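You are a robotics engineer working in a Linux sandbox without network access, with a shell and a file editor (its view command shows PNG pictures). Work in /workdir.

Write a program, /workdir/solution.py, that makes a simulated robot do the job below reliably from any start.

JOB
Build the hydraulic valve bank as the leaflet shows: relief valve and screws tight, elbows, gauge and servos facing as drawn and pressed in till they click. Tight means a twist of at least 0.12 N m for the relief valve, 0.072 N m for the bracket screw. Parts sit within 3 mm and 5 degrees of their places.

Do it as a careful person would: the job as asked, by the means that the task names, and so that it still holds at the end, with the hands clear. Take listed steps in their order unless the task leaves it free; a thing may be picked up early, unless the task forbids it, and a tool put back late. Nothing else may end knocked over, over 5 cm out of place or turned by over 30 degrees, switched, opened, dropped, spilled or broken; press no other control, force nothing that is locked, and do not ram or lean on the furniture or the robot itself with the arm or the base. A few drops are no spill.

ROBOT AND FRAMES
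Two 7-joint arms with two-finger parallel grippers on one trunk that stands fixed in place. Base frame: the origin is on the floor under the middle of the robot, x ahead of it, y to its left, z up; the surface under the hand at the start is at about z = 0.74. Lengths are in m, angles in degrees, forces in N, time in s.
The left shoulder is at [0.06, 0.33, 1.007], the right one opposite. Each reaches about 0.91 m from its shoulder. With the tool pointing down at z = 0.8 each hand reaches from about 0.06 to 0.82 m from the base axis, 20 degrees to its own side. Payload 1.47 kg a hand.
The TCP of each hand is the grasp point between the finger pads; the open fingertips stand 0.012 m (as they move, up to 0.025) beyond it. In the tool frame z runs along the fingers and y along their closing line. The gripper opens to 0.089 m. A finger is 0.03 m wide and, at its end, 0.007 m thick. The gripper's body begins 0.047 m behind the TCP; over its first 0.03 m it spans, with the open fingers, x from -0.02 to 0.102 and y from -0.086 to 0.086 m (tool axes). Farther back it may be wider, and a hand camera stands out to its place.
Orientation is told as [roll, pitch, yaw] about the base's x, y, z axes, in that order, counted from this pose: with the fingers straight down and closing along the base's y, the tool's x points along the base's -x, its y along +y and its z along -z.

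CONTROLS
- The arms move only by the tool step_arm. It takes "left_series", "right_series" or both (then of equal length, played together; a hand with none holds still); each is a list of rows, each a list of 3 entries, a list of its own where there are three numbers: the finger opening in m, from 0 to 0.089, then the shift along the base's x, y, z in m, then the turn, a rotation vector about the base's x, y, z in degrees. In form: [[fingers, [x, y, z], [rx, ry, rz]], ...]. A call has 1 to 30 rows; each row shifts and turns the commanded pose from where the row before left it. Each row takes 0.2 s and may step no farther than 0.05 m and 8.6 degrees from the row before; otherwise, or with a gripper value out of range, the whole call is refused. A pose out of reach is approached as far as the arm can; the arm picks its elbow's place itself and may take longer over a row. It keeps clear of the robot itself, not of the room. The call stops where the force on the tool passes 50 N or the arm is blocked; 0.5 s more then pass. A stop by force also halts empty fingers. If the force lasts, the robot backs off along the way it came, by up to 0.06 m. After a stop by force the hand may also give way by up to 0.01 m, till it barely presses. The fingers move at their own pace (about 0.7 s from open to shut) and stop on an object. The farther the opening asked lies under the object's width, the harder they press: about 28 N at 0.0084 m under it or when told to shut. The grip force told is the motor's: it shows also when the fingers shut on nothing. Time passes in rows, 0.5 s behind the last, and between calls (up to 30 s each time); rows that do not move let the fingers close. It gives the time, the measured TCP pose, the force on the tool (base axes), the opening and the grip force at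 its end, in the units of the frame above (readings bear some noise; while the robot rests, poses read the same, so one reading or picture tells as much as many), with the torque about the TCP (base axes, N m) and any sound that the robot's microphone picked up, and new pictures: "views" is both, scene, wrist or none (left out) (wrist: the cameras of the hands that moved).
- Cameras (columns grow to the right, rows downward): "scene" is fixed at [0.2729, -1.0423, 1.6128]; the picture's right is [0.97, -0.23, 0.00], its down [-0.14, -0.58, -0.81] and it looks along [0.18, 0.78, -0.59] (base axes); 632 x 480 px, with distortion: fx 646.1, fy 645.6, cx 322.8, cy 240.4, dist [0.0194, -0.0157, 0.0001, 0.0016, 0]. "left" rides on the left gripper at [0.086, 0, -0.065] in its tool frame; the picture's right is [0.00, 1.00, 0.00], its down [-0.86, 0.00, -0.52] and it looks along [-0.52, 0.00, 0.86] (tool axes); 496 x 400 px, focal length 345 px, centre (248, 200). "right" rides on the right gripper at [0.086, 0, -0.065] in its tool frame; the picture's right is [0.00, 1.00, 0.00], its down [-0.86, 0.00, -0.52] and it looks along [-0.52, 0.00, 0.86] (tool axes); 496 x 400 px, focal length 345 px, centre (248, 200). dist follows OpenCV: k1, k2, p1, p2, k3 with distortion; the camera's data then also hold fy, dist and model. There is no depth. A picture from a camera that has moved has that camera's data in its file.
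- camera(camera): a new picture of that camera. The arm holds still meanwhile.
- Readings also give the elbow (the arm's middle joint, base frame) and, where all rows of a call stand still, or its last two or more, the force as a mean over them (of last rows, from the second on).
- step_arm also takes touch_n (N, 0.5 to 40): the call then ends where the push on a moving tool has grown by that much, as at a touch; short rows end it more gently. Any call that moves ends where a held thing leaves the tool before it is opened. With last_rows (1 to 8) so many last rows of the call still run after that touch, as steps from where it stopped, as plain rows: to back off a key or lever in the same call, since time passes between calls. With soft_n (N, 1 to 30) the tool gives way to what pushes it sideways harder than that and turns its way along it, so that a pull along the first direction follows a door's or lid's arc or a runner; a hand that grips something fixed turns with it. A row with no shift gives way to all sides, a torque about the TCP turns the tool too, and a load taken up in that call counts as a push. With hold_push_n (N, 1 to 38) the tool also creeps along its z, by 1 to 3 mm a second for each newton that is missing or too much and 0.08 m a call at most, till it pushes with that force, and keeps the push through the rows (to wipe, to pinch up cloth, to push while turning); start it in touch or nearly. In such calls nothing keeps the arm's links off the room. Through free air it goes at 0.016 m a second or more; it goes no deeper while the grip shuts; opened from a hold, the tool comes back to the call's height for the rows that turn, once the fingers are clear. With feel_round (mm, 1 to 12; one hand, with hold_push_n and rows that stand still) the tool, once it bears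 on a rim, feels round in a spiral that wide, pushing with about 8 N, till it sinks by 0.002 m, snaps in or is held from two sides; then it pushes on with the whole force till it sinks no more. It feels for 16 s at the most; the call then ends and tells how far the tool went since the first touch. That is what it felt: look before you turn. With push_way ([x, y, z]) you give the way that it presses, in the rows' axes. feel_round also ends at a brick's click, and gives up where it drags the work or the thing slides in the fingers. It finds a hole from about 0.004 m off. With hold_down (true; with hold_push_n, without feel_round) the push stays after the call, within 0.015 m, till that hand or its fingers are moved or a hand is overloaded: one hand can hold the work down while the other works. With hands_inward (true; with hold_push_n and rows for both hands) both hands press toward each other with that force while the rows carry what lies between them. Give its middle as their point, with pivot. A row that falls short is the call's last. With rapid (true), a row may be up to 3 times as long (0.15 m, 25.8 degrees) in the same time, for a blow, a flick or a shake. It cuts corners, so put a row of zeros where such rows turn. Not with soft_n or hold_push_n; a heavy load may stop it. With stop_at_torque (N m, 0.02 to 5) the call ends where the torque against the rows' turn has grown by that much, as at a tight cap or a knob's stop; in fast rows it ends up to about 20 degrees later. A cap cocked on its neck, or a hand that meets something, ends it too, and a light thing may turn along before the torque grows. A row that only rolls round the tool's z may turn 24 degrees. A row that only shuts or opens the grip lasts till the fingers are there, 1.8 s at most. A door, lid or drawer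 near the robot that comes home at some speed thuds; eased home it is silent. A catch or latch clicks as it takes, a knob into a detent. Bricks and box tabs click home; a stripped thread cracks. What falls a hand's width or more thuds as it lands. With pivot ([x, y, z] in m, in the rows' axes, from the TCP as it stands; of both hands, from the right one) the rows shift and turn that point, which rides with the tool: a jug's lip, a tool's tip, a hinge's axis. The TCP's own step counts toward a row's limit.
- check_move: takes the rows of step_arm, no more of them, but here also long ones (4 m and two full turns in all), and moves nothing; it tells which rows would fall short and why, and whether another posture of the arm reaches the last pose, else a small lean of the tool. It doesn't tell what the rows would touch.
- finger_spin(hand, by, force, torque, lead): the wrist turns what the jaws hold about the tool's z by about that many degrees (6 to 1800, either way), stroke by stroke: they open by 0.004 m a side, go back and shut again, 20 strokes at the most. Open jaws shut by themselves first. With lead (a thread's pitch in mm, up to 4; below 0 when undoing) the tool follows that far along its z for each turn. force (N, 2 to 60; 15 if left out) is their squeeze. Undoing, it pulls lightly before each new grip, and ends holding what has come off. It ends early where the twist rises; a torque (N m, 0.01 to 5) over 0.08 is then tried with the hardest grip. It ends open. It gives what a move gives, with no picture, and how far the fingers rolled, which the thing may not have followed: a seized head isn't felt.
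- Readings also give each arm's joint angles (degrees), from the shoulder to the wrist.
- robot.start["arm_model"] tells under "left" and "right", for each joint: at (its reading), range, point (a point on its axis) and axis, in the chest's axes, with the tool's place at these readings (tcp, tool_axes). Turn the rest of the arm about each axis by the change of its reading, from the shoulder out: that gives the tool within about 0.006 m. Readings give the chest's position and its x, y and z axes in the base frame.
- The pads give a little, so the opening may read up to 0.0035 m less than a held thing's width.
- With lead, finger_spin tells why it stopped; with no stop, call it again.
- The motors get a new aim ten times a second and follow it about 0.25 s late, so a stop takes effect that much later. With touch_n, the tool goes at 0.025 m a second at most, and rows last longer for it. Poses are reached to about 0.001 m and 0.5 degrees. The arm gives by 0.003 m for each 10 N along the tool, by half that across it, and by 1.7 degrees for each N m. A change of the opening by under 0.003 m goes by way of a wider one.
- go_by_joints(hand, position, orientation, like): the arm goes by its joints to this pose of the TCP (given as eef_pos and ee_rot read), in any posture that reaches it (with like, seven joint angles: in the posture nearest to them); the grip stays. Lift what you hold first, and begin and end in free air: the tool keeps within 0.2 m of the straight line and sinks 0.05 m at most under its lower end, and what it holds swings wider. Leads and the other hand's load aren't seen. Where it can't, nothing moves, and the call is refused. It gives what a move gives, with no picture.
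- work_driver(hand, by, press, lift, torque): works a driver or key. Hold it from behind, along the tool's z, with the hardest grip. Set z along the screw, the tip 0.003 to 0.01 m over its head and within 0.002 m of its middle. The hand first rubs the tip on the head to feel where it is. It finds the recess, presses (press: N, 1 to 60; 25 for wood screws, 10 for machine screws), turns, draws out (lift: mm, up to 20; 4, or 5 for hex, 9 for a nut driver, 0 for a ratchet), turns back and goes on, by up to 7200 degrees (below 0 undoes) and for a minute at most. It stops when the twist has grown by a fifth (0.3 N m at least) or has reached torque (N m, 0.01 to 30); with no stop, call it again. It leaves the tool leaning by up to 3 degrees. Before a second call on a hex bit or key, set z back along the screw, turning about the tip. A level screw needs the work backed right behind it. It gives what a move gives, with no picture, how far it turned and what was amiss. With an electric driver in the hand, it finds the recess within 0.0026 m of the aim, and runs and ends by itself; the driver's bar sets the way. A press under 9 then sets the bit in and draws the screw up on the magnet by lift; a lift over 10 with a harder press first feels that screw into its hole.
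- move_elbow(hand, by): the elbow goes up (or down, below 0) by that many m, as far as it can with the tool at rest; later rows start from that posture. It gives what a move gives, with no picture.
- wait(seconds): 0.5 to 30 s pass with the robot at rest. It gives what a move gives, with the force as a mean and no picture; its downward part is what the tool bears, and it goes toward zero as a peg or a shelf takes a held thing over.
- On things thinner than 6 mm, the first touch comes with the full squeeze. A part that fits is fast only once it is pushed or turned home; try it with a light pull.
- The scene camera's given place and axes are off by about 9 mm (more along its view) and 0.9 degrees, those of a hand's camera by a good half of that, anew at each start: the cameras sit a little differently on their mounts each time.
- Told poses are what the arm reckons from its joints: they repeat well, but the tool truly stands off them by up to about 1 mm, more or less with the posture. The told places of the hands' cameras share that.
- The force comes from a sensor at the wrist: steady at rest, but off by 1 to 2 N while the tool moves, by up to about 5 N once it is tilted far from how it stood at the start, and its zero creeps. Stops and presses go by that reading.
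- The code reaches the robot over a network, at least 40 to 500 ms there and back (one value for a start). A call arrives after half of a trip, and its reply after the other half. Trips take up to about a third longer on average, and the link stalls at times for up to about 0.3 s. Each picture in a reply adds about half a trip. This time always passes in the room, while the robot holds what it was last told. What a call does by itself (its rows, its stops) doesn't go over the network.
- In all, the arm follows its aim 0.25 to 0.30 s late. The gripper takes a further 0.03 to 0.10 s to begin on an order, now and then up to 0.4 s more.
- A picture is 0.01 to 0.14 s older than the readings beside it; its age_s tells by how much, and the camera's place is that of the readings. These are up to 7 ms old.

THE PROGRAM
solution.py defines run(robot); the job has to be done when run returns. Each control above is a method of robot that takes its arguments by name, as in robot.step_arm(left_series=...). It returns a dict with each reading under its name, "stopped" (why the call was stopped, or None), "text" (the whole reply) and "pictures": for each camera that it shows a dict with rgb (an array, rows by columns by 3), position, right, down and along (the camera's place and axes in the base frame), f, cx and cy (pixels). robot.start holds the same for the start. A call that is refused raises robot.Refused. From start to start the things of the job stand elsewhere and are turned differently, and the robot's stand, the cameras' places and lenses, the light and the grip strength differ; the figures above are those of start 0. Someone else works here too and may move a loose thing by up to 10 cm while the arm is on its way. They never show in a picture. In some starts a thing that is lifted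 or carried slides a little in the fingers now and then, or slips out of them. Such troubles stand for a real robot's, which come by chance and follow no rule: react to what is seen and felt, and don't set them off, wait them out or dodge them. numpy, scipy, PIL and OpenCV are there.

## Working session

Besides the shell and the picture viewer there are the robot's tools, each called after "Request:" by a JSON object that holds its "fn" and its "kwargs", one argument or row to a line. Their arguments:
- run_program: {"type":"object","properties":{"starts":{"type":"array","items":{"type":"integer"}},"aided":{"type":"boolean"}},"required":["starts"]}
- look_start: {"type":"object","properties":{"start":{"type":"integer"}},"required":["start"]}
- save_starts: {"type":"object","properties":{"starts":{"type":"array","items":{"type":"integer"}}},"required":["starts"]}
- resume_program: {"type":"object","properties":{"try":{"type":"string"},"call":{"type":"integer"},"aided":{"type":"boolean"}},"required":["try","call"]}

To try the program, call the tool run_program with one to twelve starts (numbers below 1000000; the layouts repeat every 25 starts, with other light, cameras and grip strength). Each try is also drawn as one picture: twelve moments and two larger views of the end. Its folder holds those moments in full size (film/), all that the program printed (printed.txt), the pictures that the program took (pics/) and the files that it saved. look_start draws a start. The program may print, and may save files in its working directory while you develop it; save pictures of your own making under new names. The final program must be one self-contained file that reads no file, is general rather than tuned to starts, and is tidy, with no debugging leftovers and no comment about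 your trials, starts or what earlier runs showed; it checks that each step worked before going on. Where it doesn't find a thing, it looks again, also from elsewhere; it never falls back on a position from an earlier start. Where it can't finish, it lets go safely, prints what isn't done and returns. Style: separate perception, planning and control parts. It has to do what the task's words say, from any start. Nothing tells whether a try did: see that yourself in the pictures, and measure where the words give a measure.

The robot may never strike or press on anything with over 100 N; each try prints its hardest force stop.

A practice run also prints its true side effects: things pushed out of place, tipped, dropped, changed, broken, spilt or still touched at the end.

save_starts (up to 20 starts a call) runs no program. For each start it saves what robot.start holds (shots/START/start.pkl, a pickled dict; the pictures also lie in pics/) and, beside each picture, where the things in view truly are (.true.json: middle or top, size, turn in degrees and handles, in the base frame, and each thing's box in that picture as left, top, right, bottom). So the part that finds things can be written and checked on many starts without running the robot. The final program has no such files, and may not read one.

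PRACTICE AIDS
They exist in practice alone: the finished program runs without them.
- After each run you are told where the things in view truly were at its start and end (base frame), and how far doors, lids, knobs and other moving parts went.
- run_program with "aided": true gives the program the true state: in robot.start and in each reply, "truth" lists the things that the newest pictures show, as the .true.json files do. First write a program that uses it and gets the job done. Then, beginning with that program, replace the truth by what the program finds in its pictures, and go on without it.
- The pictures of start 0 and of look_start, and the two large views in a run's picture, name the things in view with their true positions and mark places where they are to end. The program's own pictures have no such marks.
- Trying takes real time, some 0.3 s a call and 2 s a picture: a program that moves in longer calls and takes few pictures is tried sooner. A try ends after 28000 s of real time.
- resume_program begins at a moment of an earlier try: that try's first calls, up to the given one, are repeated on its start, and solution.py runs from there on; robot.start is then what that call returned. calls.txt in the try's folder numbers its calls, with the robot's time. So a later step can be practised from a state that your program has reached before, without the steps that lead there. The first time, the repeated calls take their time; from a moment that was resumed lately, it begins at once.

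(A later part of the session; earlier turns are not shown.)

```bash
cd /workdir; cat src/f_control.py
```

```text
# ======================================================================================
# Control
# ======================================================================================

LOOKING_WIDTH = 60 * MM
RETREAT = 45 * MM
MOST_STEPS = 40
PROBES = [0 * X, *turn(Z, np.arange(0, 720, 120) + [0, 0, 0, 60, 60, 60]) @ X * 1.4 * MM, *turn(Z, np.arange(0, 1080, 108)) @ X * 2.6 * MM]


class NoWay(Mishap):
    """The robot does not go the way that was planned."""


class Slip(Mishap):
    """The held part has left the fingers."""


class Arm:
    """One arm with its gripper and its camera."""

    def __init__(self, robot, side):
        self.robot, self.side = robot, side
        self.chain, self.camera = Chain(robot.start, side), Camera()
        self.held = None  # the part between the fingers, with its pose in the tool's frame
        self.hold = None
        self.clicked = False  # the last thing heard was a part going home
        self.note(robot.start)
        self.opening = min(self.gap, 0.089)

    @property
    def stance(self):
        return Stance(self.side, self.tool, self.joints)

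    def note(self, reply, may_stop=False):
        """Takes in a reply's readings, and tells whether the call was stopped."""
        rotation = Rotation.from_euler("xyz", reply[f"{self.side}_ee_rot"], degrees=True).as_matrix()
        self.tool = pose(rotation @ TOOL_DOWN, reply[f"{self.side}_eef_pos"])
        self.joints, self.gap = np.array(reply[f"{self.side}_joint angles"]), reply[f"{self.side}_finger_gap"]
        self.push, self.stopped = reply[f"{self.side}_force"][2], reply.get("stopped") or ""
        self.listen(reply)
        if self.held and self.gap < 2 * MM:
            self.held = None
            raise Slip("the part has slipped out of the fingers")
        if self.stopped and not may_stop:
            raise Mishap(self.stopped)
        return bool(self.stopped)

    def listen(self, reply):
        for sound in re.findall(r"\b(snap|click|pop)\b", reply.get("text", "").partition("heard")[2]):
            self.clicked = sound != "pop"

    def steps(self, shift, twist, count, **options):
        """Shifts and turns the tool in equal rows, and tells whether it was stopped on the way."""
        row = [float(self.opening), np.divide(shift, count).tolist(), np.divide(twist, count).tolist()]
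        return any(self.note(self.robot.step_arm(**{f"{self.side}_series": [row] * min(30, left)}, **options), bool(options))
                   for left in range(count, 0, -30))

    def move(self, goal, stride=0.025, **options):
        """Goes straight to a pose."""
        shift, twist = goal[:3, 3] - self.tool[:3, 3], np.degrees(rotvec(goal[:3, :3] @ self.tool[:3, :3].T))
        return self.steps(shift, twist, int(max(norm(shift) / stride, norm(twist) / 6)) + 1, **options)

    def rise(self, height, stride=0.015, **options):
        return self.move(shifted(self.tool, height * Z), stride, **options)

    def swing(self, joints, splits=4):
        """Goes by the joints to a posture; in shorter legs, where the robot finds no way at once."""
        tool = self.chain.forward(joints[None])[0][0]
        angles = Rotation.from_matrix(tool[:3, :3] @ TOOL_DOWN).as_euler("xyz", degrees=True)
        try:
            self.note(self.robot.go_by_joints(hand=self.side, position=tool[:3, 3].tolist(), orientation=angles.tolist(),
                                              like=joints.tolist()))
        except self.robot.Refused:
            if not splits:
                raise NoWay("there is no free way for the arm") from None
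            self.swing((self.joints + joints) / 2, splits - 1)
            self.swing(joints, splits - 1)

    def set_fingers(self, opening):
        if abs(opening - self.opening) > MM:
            self.opening = opening
            self.steps((0, 0, 0), (0, 0, 0), 1)

    def picture(self):
        reply = self.robot.camera(camera=self.side)
        self.listen(reply)
        return View(self.camera, reply["pictures"][self.side], self.tool, self.gap)

    def look(self):
        """A view without the held part, whose pose in the fingers is checked first."""
        view = self.picture().develop()
        if not self.held:
            return view
        self.held.pose = find_held(self.held, view)
        return view.behind(self.held.kind.shape, self.tool @ self.held.pose)

    def calibrate(self):
        views = []
        for opening in (0.02, 0.05, 0.089):
            self.set_fingers(opening)
            views.append(self.picture())
        self.camera.calibrate(views)

    def come_down(self, goal):
        """Lowers the open hand to a pose from over it."""
        if self.move(shifted(goal, 16 * MM * Z), 5 * MM, touch_n=6) or (
                self.move(goal, 2 * MM, touch_n=4) and self.tool[2, 3] > goal[2, 3] + 2 * MM):
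            raise Mishap("the fingers met something on their way down")
        if not self.stopped and norm(goal[:3, 3] - self.tool[:3, 3]) > 0.6 * MM:
            self.move(goal, touch_n=4)

    def grip(self, width, rough=False):
        self.set_fingers(0)
        if self.gap < 2 * MM or not (rough or -4 * MM < self.gap - width < 2 * MM):
            self.set_fingers(width + PLAY)
            raise Mishap("the fingers did not shut squarely on the part")

    def take(self, part, hold):
        """Comes down on a part and shuts the fingers on it. Returns it with its pose in the tool's frame."""
        goal = part.pose @ hold.tool
        self.come_down(goal)
        short = apply(inverse(self.tool), goal[:3, 3]) * [1, 0, 1]
        self.grip(hold.width, hold.rough)
        return Thing(part.kind, shifted(inverse(hold.tool), short))

    def let_go(self, width):
        self.held = None
        self.set_fingers(width + PLAY)
        self.rise(RETREAT)

    def roll(self, angle, step=20, **options):
        """Turns the hand about its own axis, counter-clockwise as seen from above."""
        return self.steps((0, 0, 0), -angle * self.tool[:3, 2], int(abs(angle) / step) + 1, **options)

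    def touch_down(self, force):
        self.rise(-18 * MM, MM, touch_n=force)

    def pull(self, height):
        """Lifts the gripped part a little, and tells whether its seat holds it fast."""
        before = self.push
        self.rise(height)
        return self.push < min(before, 0) - 1.8

    def swivel(self, angle):
        """Draws a part a little way out of its seat, and turns it there."""
        for _ in range(10):
            if not (self.pull(3.5 * MM) or self.clicked):
                return self.roll(angle, 6)
            self.touch_down(6)
        raise Mishap("the part can't be turned in its seat")

    def press_in(self):
        """Presses a part home. If no click is heard, a light pull tells whether it is fast."""
        self.touch_down(14)
        if not self.clicked:
            self.clicked = self.pull(1.5 * MM)
            self.touch_down(20)


class Screwing:
    """The strokes by which a hand, open round a part's head, runs it down its thread and tightens it."""

    def __init__(self, arm, width, angle, fitting):
        self.arm, self.width, self.angle, self.fitting = arm, width, angle, fitting
        if fitting.low_head:
            arm.touch_down(3)
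            arm.rise(0.9 * MM)
        self.start, self.first_roll = arm.tool, arm.joints[6]

    def go_back(self):
        self.arm.set_fingers(self.width + PLAY)
        self.arm.rise(self.start[2, 3] - self.arm.tool[2, 3])
        self.arm.roll(np.copysign(self.arm.joints[6] - self.first_roll, -self.angle))
        self.arm.move(self.start)

    def runs_freely(self):
        """A long, quick stroke. Tells whether the part went along all the way."""
        arm = self.arm
        arm.set_fingers(0)
        free = arm.gap > self.width / 2 and not arm.roll(self.angle, stop_at_torque=self.fitting.twists[0] / 2) and arm.gap > self.width / 2
        self.go_back()
        return free

    def resists(self, twist):
        """A short, slow stroke in the firmest grip. Tells whether it met a twist."""
        arm, angle = self.arm, max(self.angle / 2, -44)
        if self.fitting.low_head:
            arm.touch_down(3)
        arm.grip(self.width)
        if not self.fitting.low_head:
            arm.rise(-2.5 * MM)  # bearing down keeps the block from turning
        met = arm.roll(angle, 3, stop_at_torque=twist) and "torque grew" in arm.stopped and arm.gap > self.width / 2
        if self.fitting.low_head:
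            arm.roll(angle, 3)  # the pads slip on so small a head before it comes to harm, and draw it tighter as they do
        self.go_back()
        return met

    def tighten(self):
        """Tells whether the part has come tight. Weak fingers never feel the full twist, so less is asked with each stroke."""
        most, least = self.fitting.twists
        return any(not self.runs_freely() and self.resists(most / 2) and any(map(self.resists, np.linspace(most, least, 7)))
                   for _ in range(6 + int(2600 / abs(self.angle))))


class Job:
    """Fills the seats one by one. One arm works at a time; the other waits at its side of the bench."""

    def __init__(self, robot):
        self.robot = robot
        self.arms = {side: Arm(robot, side) for side in ("left", "right")}
        self.arm = self.arms["right"]
        self.bench = Workbench()
        self.surveys = self.setbacks = 0
        self.placed = None     # the part that stands in the seat in hand
        self.fast = False      # it has clicked or come tight
        self.lost_at = None    # where a part was when it went missing

    def planner(self, moved=None):
        return Planner(self.bench, {side: arm.chain for side, arm in self.arms.items()}, moved, self.setbacks)

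    # Getting about

    def travel(self, goal, width):
        """Takes an arm to a stance over whatever is in the way. It arrives with its fingers open for a width."""
        if goal.side != self.arm.side:
            self.park()
            self.arm = self.arms[goal.side]
        arm, planner = self.arm, self.planner()
        load = apply(arm.held.pose, arm.held.kind.shape.corners) if arm.held else np.zeros((1, 3))
        for lowest in (0, 0.16, 0.27):
            with contextlib.suppress(NoWay):
                via, postures = planner.route(arm.stance, goal, width, load, lowest)
                if norm(via[:3, 3] - arm.tool[:3, 3]) > 2 * MM:
                    arm.move(via)
                arm.set_fingers(0 if arm.held else width + PLAY)
                for joints in postures:
                    arm.swing(joints)
                if norm(goal.tool[:3, 3] - arm.tool[:3, 3]) > 8 * MM:
                    arm.move(goal.tool)
                return
        raise Mishap("there is no free way for the arm")

    def park(self):
        self.travel(self.planner().stance(self.arm.side, survey_poses(self.arm.chain)[-1]), LOOKING_WIDTH)

    # Looking

    def survey(self):
        """Looks the whole bench over with both cameras."""
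        views, planner = [], self.planner()
        for side in sorted(self.arms, key=lambda name: name != self.arm.side):
            own = []
            for tool in survey_poses(self.arms[side].chain, self.surveys):
                with contextlib.suppress(Mishap):
                    self.travel(planner.stance(side, tool), 0.089 - PLAY)
                    if not (own or self.surveys):
                        self.arm.calibrate()
                    own.append(self.arm.picture())
            if not self.surveys:
                self.arm.camera.learn_bench(own)
            views += [view.develop() for view in own]
        self.surveys += 1
        self.bench.survey(views)

    def inspect(self, point, distance=0.15, earlier=()):
        """Two views of a place from different sides, counting an earlier one."""
        views = list(earlier)
        while len(views) < 2:
            arms = [self.arm] + [arm for arm in self.arms.values() if arm is not self.arm and not (views or self.arm.held)]
            self.travel(self.planner().viewpoint(point, distance, {arm.side: arm.joints for arm in arms}, views), LOOKING_WIDTH)
            views.append(self.arm.look())
        return views

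    def examine(self, part):
        """Finds out from close by how a part lies."""
        views = self.inspect(part.middle, 0.13 + part.kind.shape.radius)
        for found in self.search_anew(part, views):
            found.sure, found.failures = norm(found.middle - part.middle) < 0.04, part.failures

    def search_anew(self, part, views):
        self.bench.loose.remove(part)
        found = self.bench.search(part.kind, views)
        self.lost_at = None if found else part.middle
        return found

    def look_for(self, kind):
        """Looks for a missing part round where it was last seen, or else all over the bench."""
        if self.lost_at is None:
            self.survey()
        else:
            point, self.lost_at = np.r_[self.lost_at[:2], TABLE], None
            self.bench.search(kind, self.inspect(point, 0.3))

    def follow_block(self, views):
        if not self.bench.follow_block(views):
            raise Mishap("the block is not where it was")

    def look_for_block(self):
        """Finds the block after it has moved. The part that stands in its seat has gone along."""
        before = self.bench.block.pose
        self.bench.block.failures += 1
        self.arm.rise(max(0, TABLE + 0.16 - self.arm.tool[2, 3]))
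        if not self.bench.find_block(self.inspect(self.bench.block.middle, 0.24 + 0.04 * (self.bench.block.failures % 4))):
            raise Mishap("the block is not to be seen")
        if self.placed:
            self.placed.pose = self.bench.block.pose @ inverse(before) @ self.placed.pose

    # Handling

    def fetch(self, part, seat):
        """Picks a part up. One that is hard to get at is first drawn or lifted into the open."""
        planner = self.planner(part)
        part.failures, part.sure = part.failures + 1, False
        grasp, otherwise = planner.grasp(part, seat, self.arm.side), part.failures % 3 == 0
        dragging = bool(grasp) == otherwise and planner.dragging(part)
        if dragging:
            self.drag(part, *dragging)
            return
        grasp = grasp or planner.grasp(part, seat, self.arm.side, rough=True)
        if not grasp:
            raise Mishap(f"there is no way to take hold of the {part.kind.name}")
        self.pick(part, *grasp)

    def drag(self, part, stance, shift):
        self.travel(self.planner(part).hover(stance, 0, ((0, 35), (0, 20))), 0)
        self.arm.set_fingers(0)
        if self.arm.move(shifted(stance.tool, -4 * MM * Z), 2 * MM, touch_n=3):
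            self.arm.steps(shift, (0, 0, 0), 12, hold_push_n=3, push_way=[0, 0, -1])
            part.pose = shifted(part.pose, shift)
        self.arm.rise(RETREAT)

    def pick(self, part, stance, hold):
        self.travel(self.planner(part).hover(stance, hold.width, ((45, 30), (25, 35), (0, 45), (0, 30))), hold.width)
        arm, views = self.arm, [self.arm.look()]
        found = follow(part, self.bench.before_block(views), FLAT)
        if found.merit < LEAST_MERIT:
            raise Mishap(f"the {part.kind.name} is not where it was")
        part.pose = found.pose
        try:
            arm.held, arm.hold = arm.take(part, hold), hold
            self.bench.loose.remove(part)
        finally:
            arm.rise(RETREAT, 0.01)
        arm.look()

    def deliver(self, seat):
        """Takes the held part to its seat or, if it can't get there in this hold, to a better place on the bench."""
        arm = self.arm
        hold = replace(arm.hold, tool=inverse(arm.held.pose))
        seating = arm.held.failures < 2 and self.planner().seating(arm.side, seat, hold)
        if seating:
            self.insert(seat, *seating)
        else:
            self.lay_down(seat)

    def lay_down(self, seat):
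        arm, planner = self.arm, self.planner()
        part = Thing(arm.held.kind, arm.tool @ arm.held.pose)
        part.pose = planner.laying(arm.side, part, seat, replace(arm.hold, tool=inverse(arm.held.pose)))
        goal = part.pose @ inverse(arm.held.pose)
        self.travel(planner.hover(planner.stance(arm.side, goal), arm.hold.width, ((0, 35), (0, 20))), arm.hold.width)
        if not arm.move(shifted(goal, 6 * MM * Z), 5 * MM, touch_n=4):
            arm.move(shifted(goal, -3 * MM * Z), 1.5 * MM, touch_n=2.5)
        self.bench.loose.append(part)
        arm.let_go(arm.hold.width)

    def insert(self, seat, angle, rise):
        """Lowers the held part into its seat by sight and by feel, and lets it go at the height `rise` or where it stops."""
        arm, fitting, planner = self.arm, FITTINGS[seat.kind], self.planner()

        def aim(height):
            return shifted(self.bench.seat_pose(seat) @ pose(turn(Z, angle)), height * Z) @ inverse(arm.held.pose)

        def height():
            return (arm.tool - aim(0))[2, 3]

        def enters(shift):
            arm.move(shifted(aim(max(height(), fitting.depth * MM) + 2 * MM * shift.any()), shift), touch_n=4)
            for _ in range(2):
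                arm.rise(rise - MM - height(), 1.5 * MM, touch_n=3)
                if height() < (fitting.depth + fitting.let_go[1]) / 2 * MM:
                    return True
            return False

        offsets = [(0, fitting.depth + above - rise / MM) for above in (35, 25, 15)]
        self.travel(planner.hover(planner.stance(arm.side, aim(rise)), arm.hold.width, offsets), arm.hold.width)
        arm.clicked = False
        try:
            for above in (10, 4, 2):
                self.follow_block([arm.look()])
                arm.move(aim((fitting.depth + above) * MM), 4 * MM, touch_n=4)
            if not any(enters(shift) for shift in PROBES if height() < (fitting.depth + 4) * MM):
                arm.held.failures += 1
                raise Mishap(f"the {seat.name} did not go in")
        except Mishap:
            arm.rise(25 * MM)
            raise
        self.placed = Thing(seat.kind, arm.tool @ arm.held.pose)
        self.bench.loose.append(self.placed)
        arm.let_go(arm.hold.width)
        self.fast = fitting.clicks and arm.clicked

    def find_placed(self, seat, views):
        """Finds the part in its seat anew. Returns how far it has to be turned, or None if it isn't seen there."""
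        self.follow_block([view.behind(seat.kind.shape, self.placed.pose) for view in views])
        found = faced(find_seated(seat.kind, self.bench.seat_pose(seat), self.bench.before_block(views)), views)
        if not found or found.merit < 0.9 * LEAST_MERIT:
            return None
        self.placed.pose = pose(pointed(found.pose[:3, :3]), found.pose[:3, 3])
        return wrap(heading(self.bench.block.pose[:3, 0]) - heading(found.pose[:3, 0]))

    def height(self, seat):
        return (self.placed.pose - self.bench.seat_pose(seat))[2, 3]

    def check(self, seat):
        """Looks at the part in its seat, and works on it if it isn't finished."""
        fitting, views = FITTINGS[seat.kind], [self.arm.look()]
        steep = angle_between(views[0].eye - self.placed.middle, Z) < 55 and views[0].sees(self.placed.middle)
        angle = self.find_placed(seat, views) if steep else None
        if angle is None:
            views = self.inspect(self.placed.middle, earlier=views if steep else ())
            angle = self.find_placed(seat, views)
        if angle is None:
            self.search_anew(self.placed, views)
            self.placed = None
            raise Mishap(f"the {seat.name} is not in its seat")
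        height = self.height(seat) / MM
        home = (self.fast and height < 3.5) or (height < 2 and not fitting.last_grip)
        if home and not (fitting.clicks and abs(angle) > (3.5 if fitting.swivels else 90)):
            self.bench.loose.remove(self.placed)
            self.bench.fit(seat)
            self.placed = None
        elif fitting.last_grip and height < fitting.depth and (fitting.swivels or abs(angle) < 90):
            self.fast = home
            self.fasten(seat, -200 if fitting.twists else angle * fitting.swivels)
        else:
            self.give_up_placed(f"the {seat.name} sits askew")

    def give_up_placed(self, reason):
        """The part in its seat counts as a loose one again, to be taken out and fitted anew."""
        self.placed.sure, self.placed = True, None
        raise Mishap(reason)

    def fasten(self, seat, angle):
        """Takes the part in its seat from straight above, to turn it by an angle and press it in, or to screw it tight."""
        fitting, planner = FITTINGS[seat.kind], self.planner(self.placed)

        def target():
            return Thing(seat.kind, shifted(self.placed.pose, -self.height(seat) * Z * fitting.swivels))

        stance, hold, room = (planner.last_grip(target(), angle, self.arm.side)
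                              or self.give_up_placed(f"the {seat.name} can't be reached from above"))
        self.travel(planner.hover(stance, hold.width, ((0, 45), (0, 35), (0, 25))), hold.width)
        arm, needed = self.arm, self.find_placed(seat, [self.arm.look()])
        if needed is None:
            raise Mishap(f"the {seat.name} can't be made out")
        if seat.kind.round:
            hold.tool = pose(self.placed.pose[:3, :3].T @ stance.tool[:3, :3], hold.tool[:3, 3])
        arm.clicked, self.fast, tight = self.fast, False, False
        try:
            arm.come_down(target().pose @ hold.tool)
            if fitting.twists:
                tight = Screwing(arm, hold.width, room, fitting).tighten()
            elif fitting.swivels or not arm.clicked:
                arm.grip(hold.width)
                if fitting.swivels and abs(needed) > 1.5:
                    arm.swivel(room + wrap(needed - angle))
                if room == angle:
                    arm.press_in()
        finally:
            arm.let_go(hold.width)
            self.fast = tight if fitting.twists else arm.clicked

    # The job

    def step(self, seat):
        """Does the next thing that a seat needs, by what is known now."""
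        parts = parts_for(seat, self.bench)
        if not self.bench.block.sure:
            self.look_for_block()
        elif self.arm.held:
            self.deliver(seat)
        elif self.placed:
            self.check(seat)
        elif self.lost_at is not None or not parts:
            self.look_for(seat.kind)
        elif not parts[0].sure:
            self.examine(parts[0])
        else:
            self.fetch(parts[0], seat)

    def fill(self, seat):
        """Works on a seat till it is finished, and tells whether it is."""
        self.setbacks = 0
        for _ in range(MOST_STEPS):
            try:
                self.step(seat)
            except Mishap as mishap:
                print(f"{seat.name}: {mishap}")
                self.setbacks += 1
                if isinstance(mishap, Slip):
                    self.lost_at = self.arm.tool[:3, 3]
            if seat in self.bench.fitted:
                return True
        return False

    def build(self):
        for self.arm in self.arms.values():
            self.park()
        while not self.bench.block and self.surveys < 3:
            self.survey()
        while self.bench.block and len(self.bench.fitted) < len(SEATS) and self.fill(next_seat(self.bench)):
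            pass

    def leave(self):
        """Puts down what is held, takes the hand away and tells what is left undone."""
        with contextlib.suppress(Mishap):
            if self.arm.held:
                self.lay_down(next_seat(self.bench))
            self.park()
        undone = [seat.name for seat in SEATS if seat not in self.bench.fitted]
        print("Not done: " + ", ".join(undone) if undone else "The valve bank is built.")


def run(robot):
    job = Job(robot)
    try:
        job.build()
    finally:
        job.leave()
```

```bash
cd /workdir; cat dev/lg.sh; cat dev/sum.sh; tail -5 runs/043_start6/calls.txt; ls runs/043_start6 runs/043_start6/film; W=200 bash dev/lg.sh 043_6 700 770 "HELD|follow"
```

```text
# usage: lg.sh run_start from to [grep -v pattern]
grep -v "~ fit" runs/${1/_/_start}/log.txt | awk -v a=$2 -v b=$3 '{n=substr($2,2)+0; if (n>=a && n<=b) print}' | grep -v -E "${4:-XXXX}" | sed -E 's/ +/ /g; s/\[ /[/g; s/stop_at_torque/sat/; s/\{.touch_n.: ([0-9.]+)\}/t\1/; s/ \(left hand\)| \(right hand\)//; s/the twist at the wrist rose to the torque asked for/TWIST/; s/; the commanded.*//; s/; the comm?a?n?d?e?d?$//' | cut -c1-${W:-170}
# usage: sum.sh RUN [starts]  - mishaps per start, repeated lines folded
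r=$1; shift
for d in ${@:-$(ls -d runs/${r}_start* | sed 's/.*_start//')}; do echo "== $d $(grep END runs/${r}_start$d/log.txt | awk '{printf "t%d real%d cpu%d MB%d",$1,$5,$7,$9}')"; grep -E "PRINT|Error|heard: (pop|thud|crack)" runs/${r}_start$d/log.txt | sed -E 's/ +/ /g; s/^ ?[0-9.]+ //; s/ \. .*heard/ heard/; s/PRINT //' | awk '{k=$0; sub(/^#[0-9]+ /,"",k); if(!(k in n)){o[++c]=k}; if(n[k]++<4)w[k]=w[k] $1} END{for(i=1;i<=c;i++) print "  " w[o[i]] (n[o[i]]>4?" x" n[o[i]]:""), substr(o[i],1,90)}'; done
849 1459.9 s camera
850 1461.9 s go_by_joints
851 1462.1 s camera
852 1473.8 s go_by_joints
853 1476.5 s go_by_joints
runs/043_start6:
calls.txt
film
film.png
log.pkl
log.txt
pics
printed.txt
solution.py

runs/043_start6/film:
00_0s.png
01_39s.png
02_106s.png
03_153s.png
04_247s.png
05_341s.png
06_524s.png
07_725s.png
08_894s.png
09_1046s.png
10_1288s.png
11_1477s.png
1165.0 #704 STROKE 0.072 True (46, 0.796, -81.0)
1166.8 #705 check bracket screw 1
1166.8 #706 ~ seated 189 (v706) bracket screw m0.70 [664. 60.7 798.3] yaw-81.5 up[0 0 100] e[1. -1.3 -1.7] tyaw-35.0 tilt0
1166.8 #706 off [0.5 -0.1 0.3]
1166.8 #706 = find_placed 0.5697 
1166.8 #706 fill bracket screw 2
1166.8 #706 examine bracket screw m0.63 [612.1 -371.1 751.9] yaw1.0 up[0 0 100] e[-50.9 -433.1 -48.1] tyaw-35.0 tilt0
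1166.8 #706 travel left [570.9 -299.8 829.9] tilt56 q[36 62 20 79 -6 -12 -16] 0.06
1176.6 #712 travel left [612.1 -288.7 829.9] tilt56 q[35 70 15 49 53 37 -91] 0.06
1180.4 #715 = search (bracket screw m0.71 [610.1 -372.2 751.9] yaw0.2 up[0 0 100] e[0.1 -1.2 -0.1] tyaw-100.0 tilt0) 
1180.4 #715 fetch bracket screw m0.71 [610.1 -372.2 751.9] yaw0.2 up[0 0 100] e[0.1 -1.2 -0.1] tyaw-100.0 tilt0 bracket screw 2
1180.4 #715 = grasp (right [610.1 -372.2 773.3] tilt0 q[-4 31 0 109 0 40 10], hold w9 slant0 [0. -0. 21.3]) [4s]
1180.4 #715 travel right [610. -372.2 848.3] tilt0 q[-4 23 0 107 0 50 10] 0.009
1180.4 #715 park
1180.4 #715 travel left [369.6 594. 1049.9] tilt31 q[-38 -37 -3 148 -3 38 2] 0.06
1192.1 #720 moved [2.3 1.7 -0.1] [0. 0. 0.]
1195.5 #721 . step t6 [612.4 -371.3 790.5] f [-0.1 0.1 0.1] tz-0.04 gap15.6 g0.1 j7 10.6 
1198.0 #722 . step t4 [612.5 -370.4 773.7] f [0.1 0.1 0.2] tz-0.03 gap15.6 g0.1 j7 10.7 
1200.8 #725 moved [0.7 -0.1 2.4] [0.1 0.3 0. ]
1200.8 #725 = seating (120, 0.005) 
1200.8 #725 insert bracket screw 2 120 0.005
1200.8 #725 travel right [685.3 -71.1 866.7] tilt0 q[22 48 0 63 0 69 -2] 0.009
1206.1 #729 moved [-0.1 0.1 0.5] [0.1 -0. 0. ]
1208.9 #730 . step t4 [684.7 -69.9 841.7] f [0. 0. 0.] tz-0.03 gap8.8 g25.2 j7 -1.3 
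1208.9 #731 moved [-0.1 0.1 0.4] [0.1 0. -0. ]
1210.8 #732 . step t4 [683.6 -68.7 835.1] f [0.1 -0.3 -0.2] tz-0.03 gap8.8 g25.5 j7 -1.2 
1210.8 #733 moved [-0.5 -0.1 1.8] [-0. 0.3 0. ]
1212.4 #734 . step t4 [683.9 -69.9 833. ] f [0. 0.3 0. ] tz-0.02 gap8.8 g25.1 j7 -1.3 
1213.3 #735 . step t4 [683.9 -69. 833.5] f [0.1 0. 0.1] tz-0.03 gap8.8 g25.2 j7 -1.3 
1215.0 #736 . step t3 [683.7 -68.6 831. ] f [0.2 0.1 -0.1] tz-0.03 gap8.8 g25.3 j7 -1.3 stopped in row 5: TOUCH
1216.6 #737 . step t3 [683.9 -68.9 828.1] f [0.4 0.1 0.6] tz-0.03 gap8.8 g24.5 j7 -1.3 stopped in row 5: TOUCH
1219.2 #739 check bracket screw 2
1219.2 #740 ~ seated 201 (v740) bracket screw m0.69 [683.9 -70.7 797.1] yaw-82.0 up[0 0 100] e[-2.1 0.3 -7.9] tyaw-63.0 tilt30
1219.2 #740 off [1.2 0.6 -0.1]
1219.2 #740 = find_placed 0.9769 
1219.2 #740 fasten bracket screw 2 -200
1219.2 #740 = last_grip (right [683.9 -70.7 824.5] tilt0 q[23 50 0 66 0 63 -45], hold w9 slant0 [0. 0. 27.3], -200) 
1219.2 #740 travel right [683.9 -70.7 869.5] tilt0 q[23 48 0 63 0 69 -45] 0.009
1221.9 #742 ~ seated 203 (v742) bracket screw m0.45 [684.5 -70.6 798.2] yaw-82.4 up[0 0 100] e[-1.5 0.4 -6.8] tyaw-63.0 tilt30
1221.9 #742 off [0.7 1. 0.1]
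1221.9 #742 = find_placed 1.238 
1224.7 #743 . step t6 [684.2 -70.7 841.4] f [0. -0.3 0. ] tz-0.04 gap16.1 g0.1 j7 -44.9 
1227.0 #744 . step t4 [684.5 -71.2 825.5] f [0.2 0. 0.3] tz-0.03 gap16.1 g0.1 j7 -45.2 
1228.7 #745 . step t3 [684.6 -70.9 824.5] f [0.1 -0.2 0.6] tz-0.02 gap16.1 g0.0 j7 -45.1 stopped in row 5: TOUCH
1229.5 #747 STROKE start (25, 0.801, -81.0)
1233.5 #749 . step {'sat': 0.0425} [703. -65.6 862.1] f [-1.7 0.6 -1. ] tz-0.06 gap8.8 g25.4 j7 80.1 the left upper arm leant on something, up to 10 N|heard: thud, thud, thud, thud|stops so far: 1, th
1234.7 #750 . step [707.5 -68.9 867.7] f [-0.1 0.2 0.2] tz-0.03 gap15.6 g0.1 j7 79.9 heard: thud, thud, thud, thud|stops so far: 1, the hardest at 125 N
1236.0 #751 . step [707.5 -68.7 825.2] f [0. -0.3 0.1] tz-0.03 gap15.6 g0.0 j7 79.3 stops so far: 1, the hardest at 125 N
1238.2 #752 . step [706.8 -68.9 824.8] f [-0.3 0.1 -0.1] tz-0.03 gap15.6 g0.0 j7 -35.4 stops so far: 1, the hardest at 125 N
1239.3 #753 . step [684.9 -70.8 825.1] f [0. 0.1 0.2] tz-0.04 gap15.6 g0.1 j7 -43.5 stops so far: 1, the hardest at 125 N
1239.3 #753 STROKE fast False
1243.8 #754 . step t3 [684.9 -71.1 807.6] f [0.1 -0.1 0.2] tz-0.04 gap15.6 g0.1 j7 -43.4 stops so far: 1, the hardest at 125 N
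1244.9 #755 . step [685. -71. 808.8] f [0.1 -0.2 0.1] tz-0.03 gap0.0 g20.4 j7 -43.4 stops so far: 1, the hardest at 125 N
1246.0 #756 . step [685. -70.9 807.4] f [0. 0. 0.] tz-0.03 gap16.1 g0.0 j7 -43.4 stops so far: 1, the hardest at 125 N
1247.5 #757 . step [684.8 -71.1 853.2] f [-0.3 0.1 -0.1] tz-0.04 gap16.1 g0.0 j7 -43.5 stops so far: 1, the hardest at 125 N
1247.5 #757 PRINT bracket screw 2: the fingers did not shut squarely on the part
1247.5 #757 check bracket screw 2
1247.5 #758 PRINT bracket screw 2: the block is not where it was
1247.5 #758 look_for_block
1249.8 #759 . step [684.8 -71. 900. ] f [0.1 0.1 -0.1] tz-0.03 gap16.1 g0.0 j7 -43.6 stops so far: 1, the hardest at 125 N
1249.8 #759 travel right [616.7 12.8 951.1] tilt31 q[42 29 -2 87 -34 58 87] 0.06
1251.4 #760 . step [684.8 -70.9 900.2] f [0.2 0. 0.1] tz-0.04 gap67.1 g0.1 j7 -43.6 stops so far: 1, the hardest at 125 N
1254.9 #761 . go_b [616.9 12.5 951.9] f [0.1 0. 0.3] tz-0.02 gap67.1 g0.0 j7 86.5 stops so far: 1, the hardest at 125 N
1254.9 #762 travel right [651.4 -66. 945.8] tilt0 q[24 38 0 67 0 75 114] 0.06
1256.9 #763 . go_b [651.3 -64.7 946.2] f [-0.1 -0.1 0.4] tz-0.04 gap67.1 g0.1 j7 113.8 stops so far: 1, the hardest at 125 N
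1256.9 #764 PRINT bracket screw 2: the block is not to be seen
1256.9 #764 look_for_block
1260.2 #765 . step [652. -66.3 945.9] f [0.3 0.1 0. ] tz-0.04 gap67.1 g0.0 j7 113.6 stops so far: 1, the hardest at 125 N
1260.2 #765 travel right [611.7 -76. 980.1] tilt0 q[27 27 -3 78 1 74 144] 0.06
1262.0 #766 . go_b [612.3 -75.9 980.6] f [0.6 0.3 0.5] tz-0.05 gap67.1 g0.1 j7 144.0 stops so far: 1, the hardest at 125 N
1262.0 #767 travel right [669.7 -7.2 993.9] tilt16 q[31 33 -1 71 -9 62 33] 0.06
1265.5 #768 . go_b [669.9 -6.7 994. ] f [0.3 -0.1 0.1] tz0.0 gap67.1 g0.1 j7 33.5 stops so far: 1, the hardest at 125 N
1265.5 #769 PRINT bracket screw 2: the block is not to be seen
1265.5 #769 look_for_block
1270.3 #770 . step [669.6 -7.2 994.2] f [0. 0.2 0.1] tz-0.03 gap67.1 g0.0 j7 33.5 stops so far: 1, the hardest at 125 N
1270.3 #770 travel right [651.4 -107.3 1014.3] tilt0 q[21 34 0 62 0 84 111] 0.06
```

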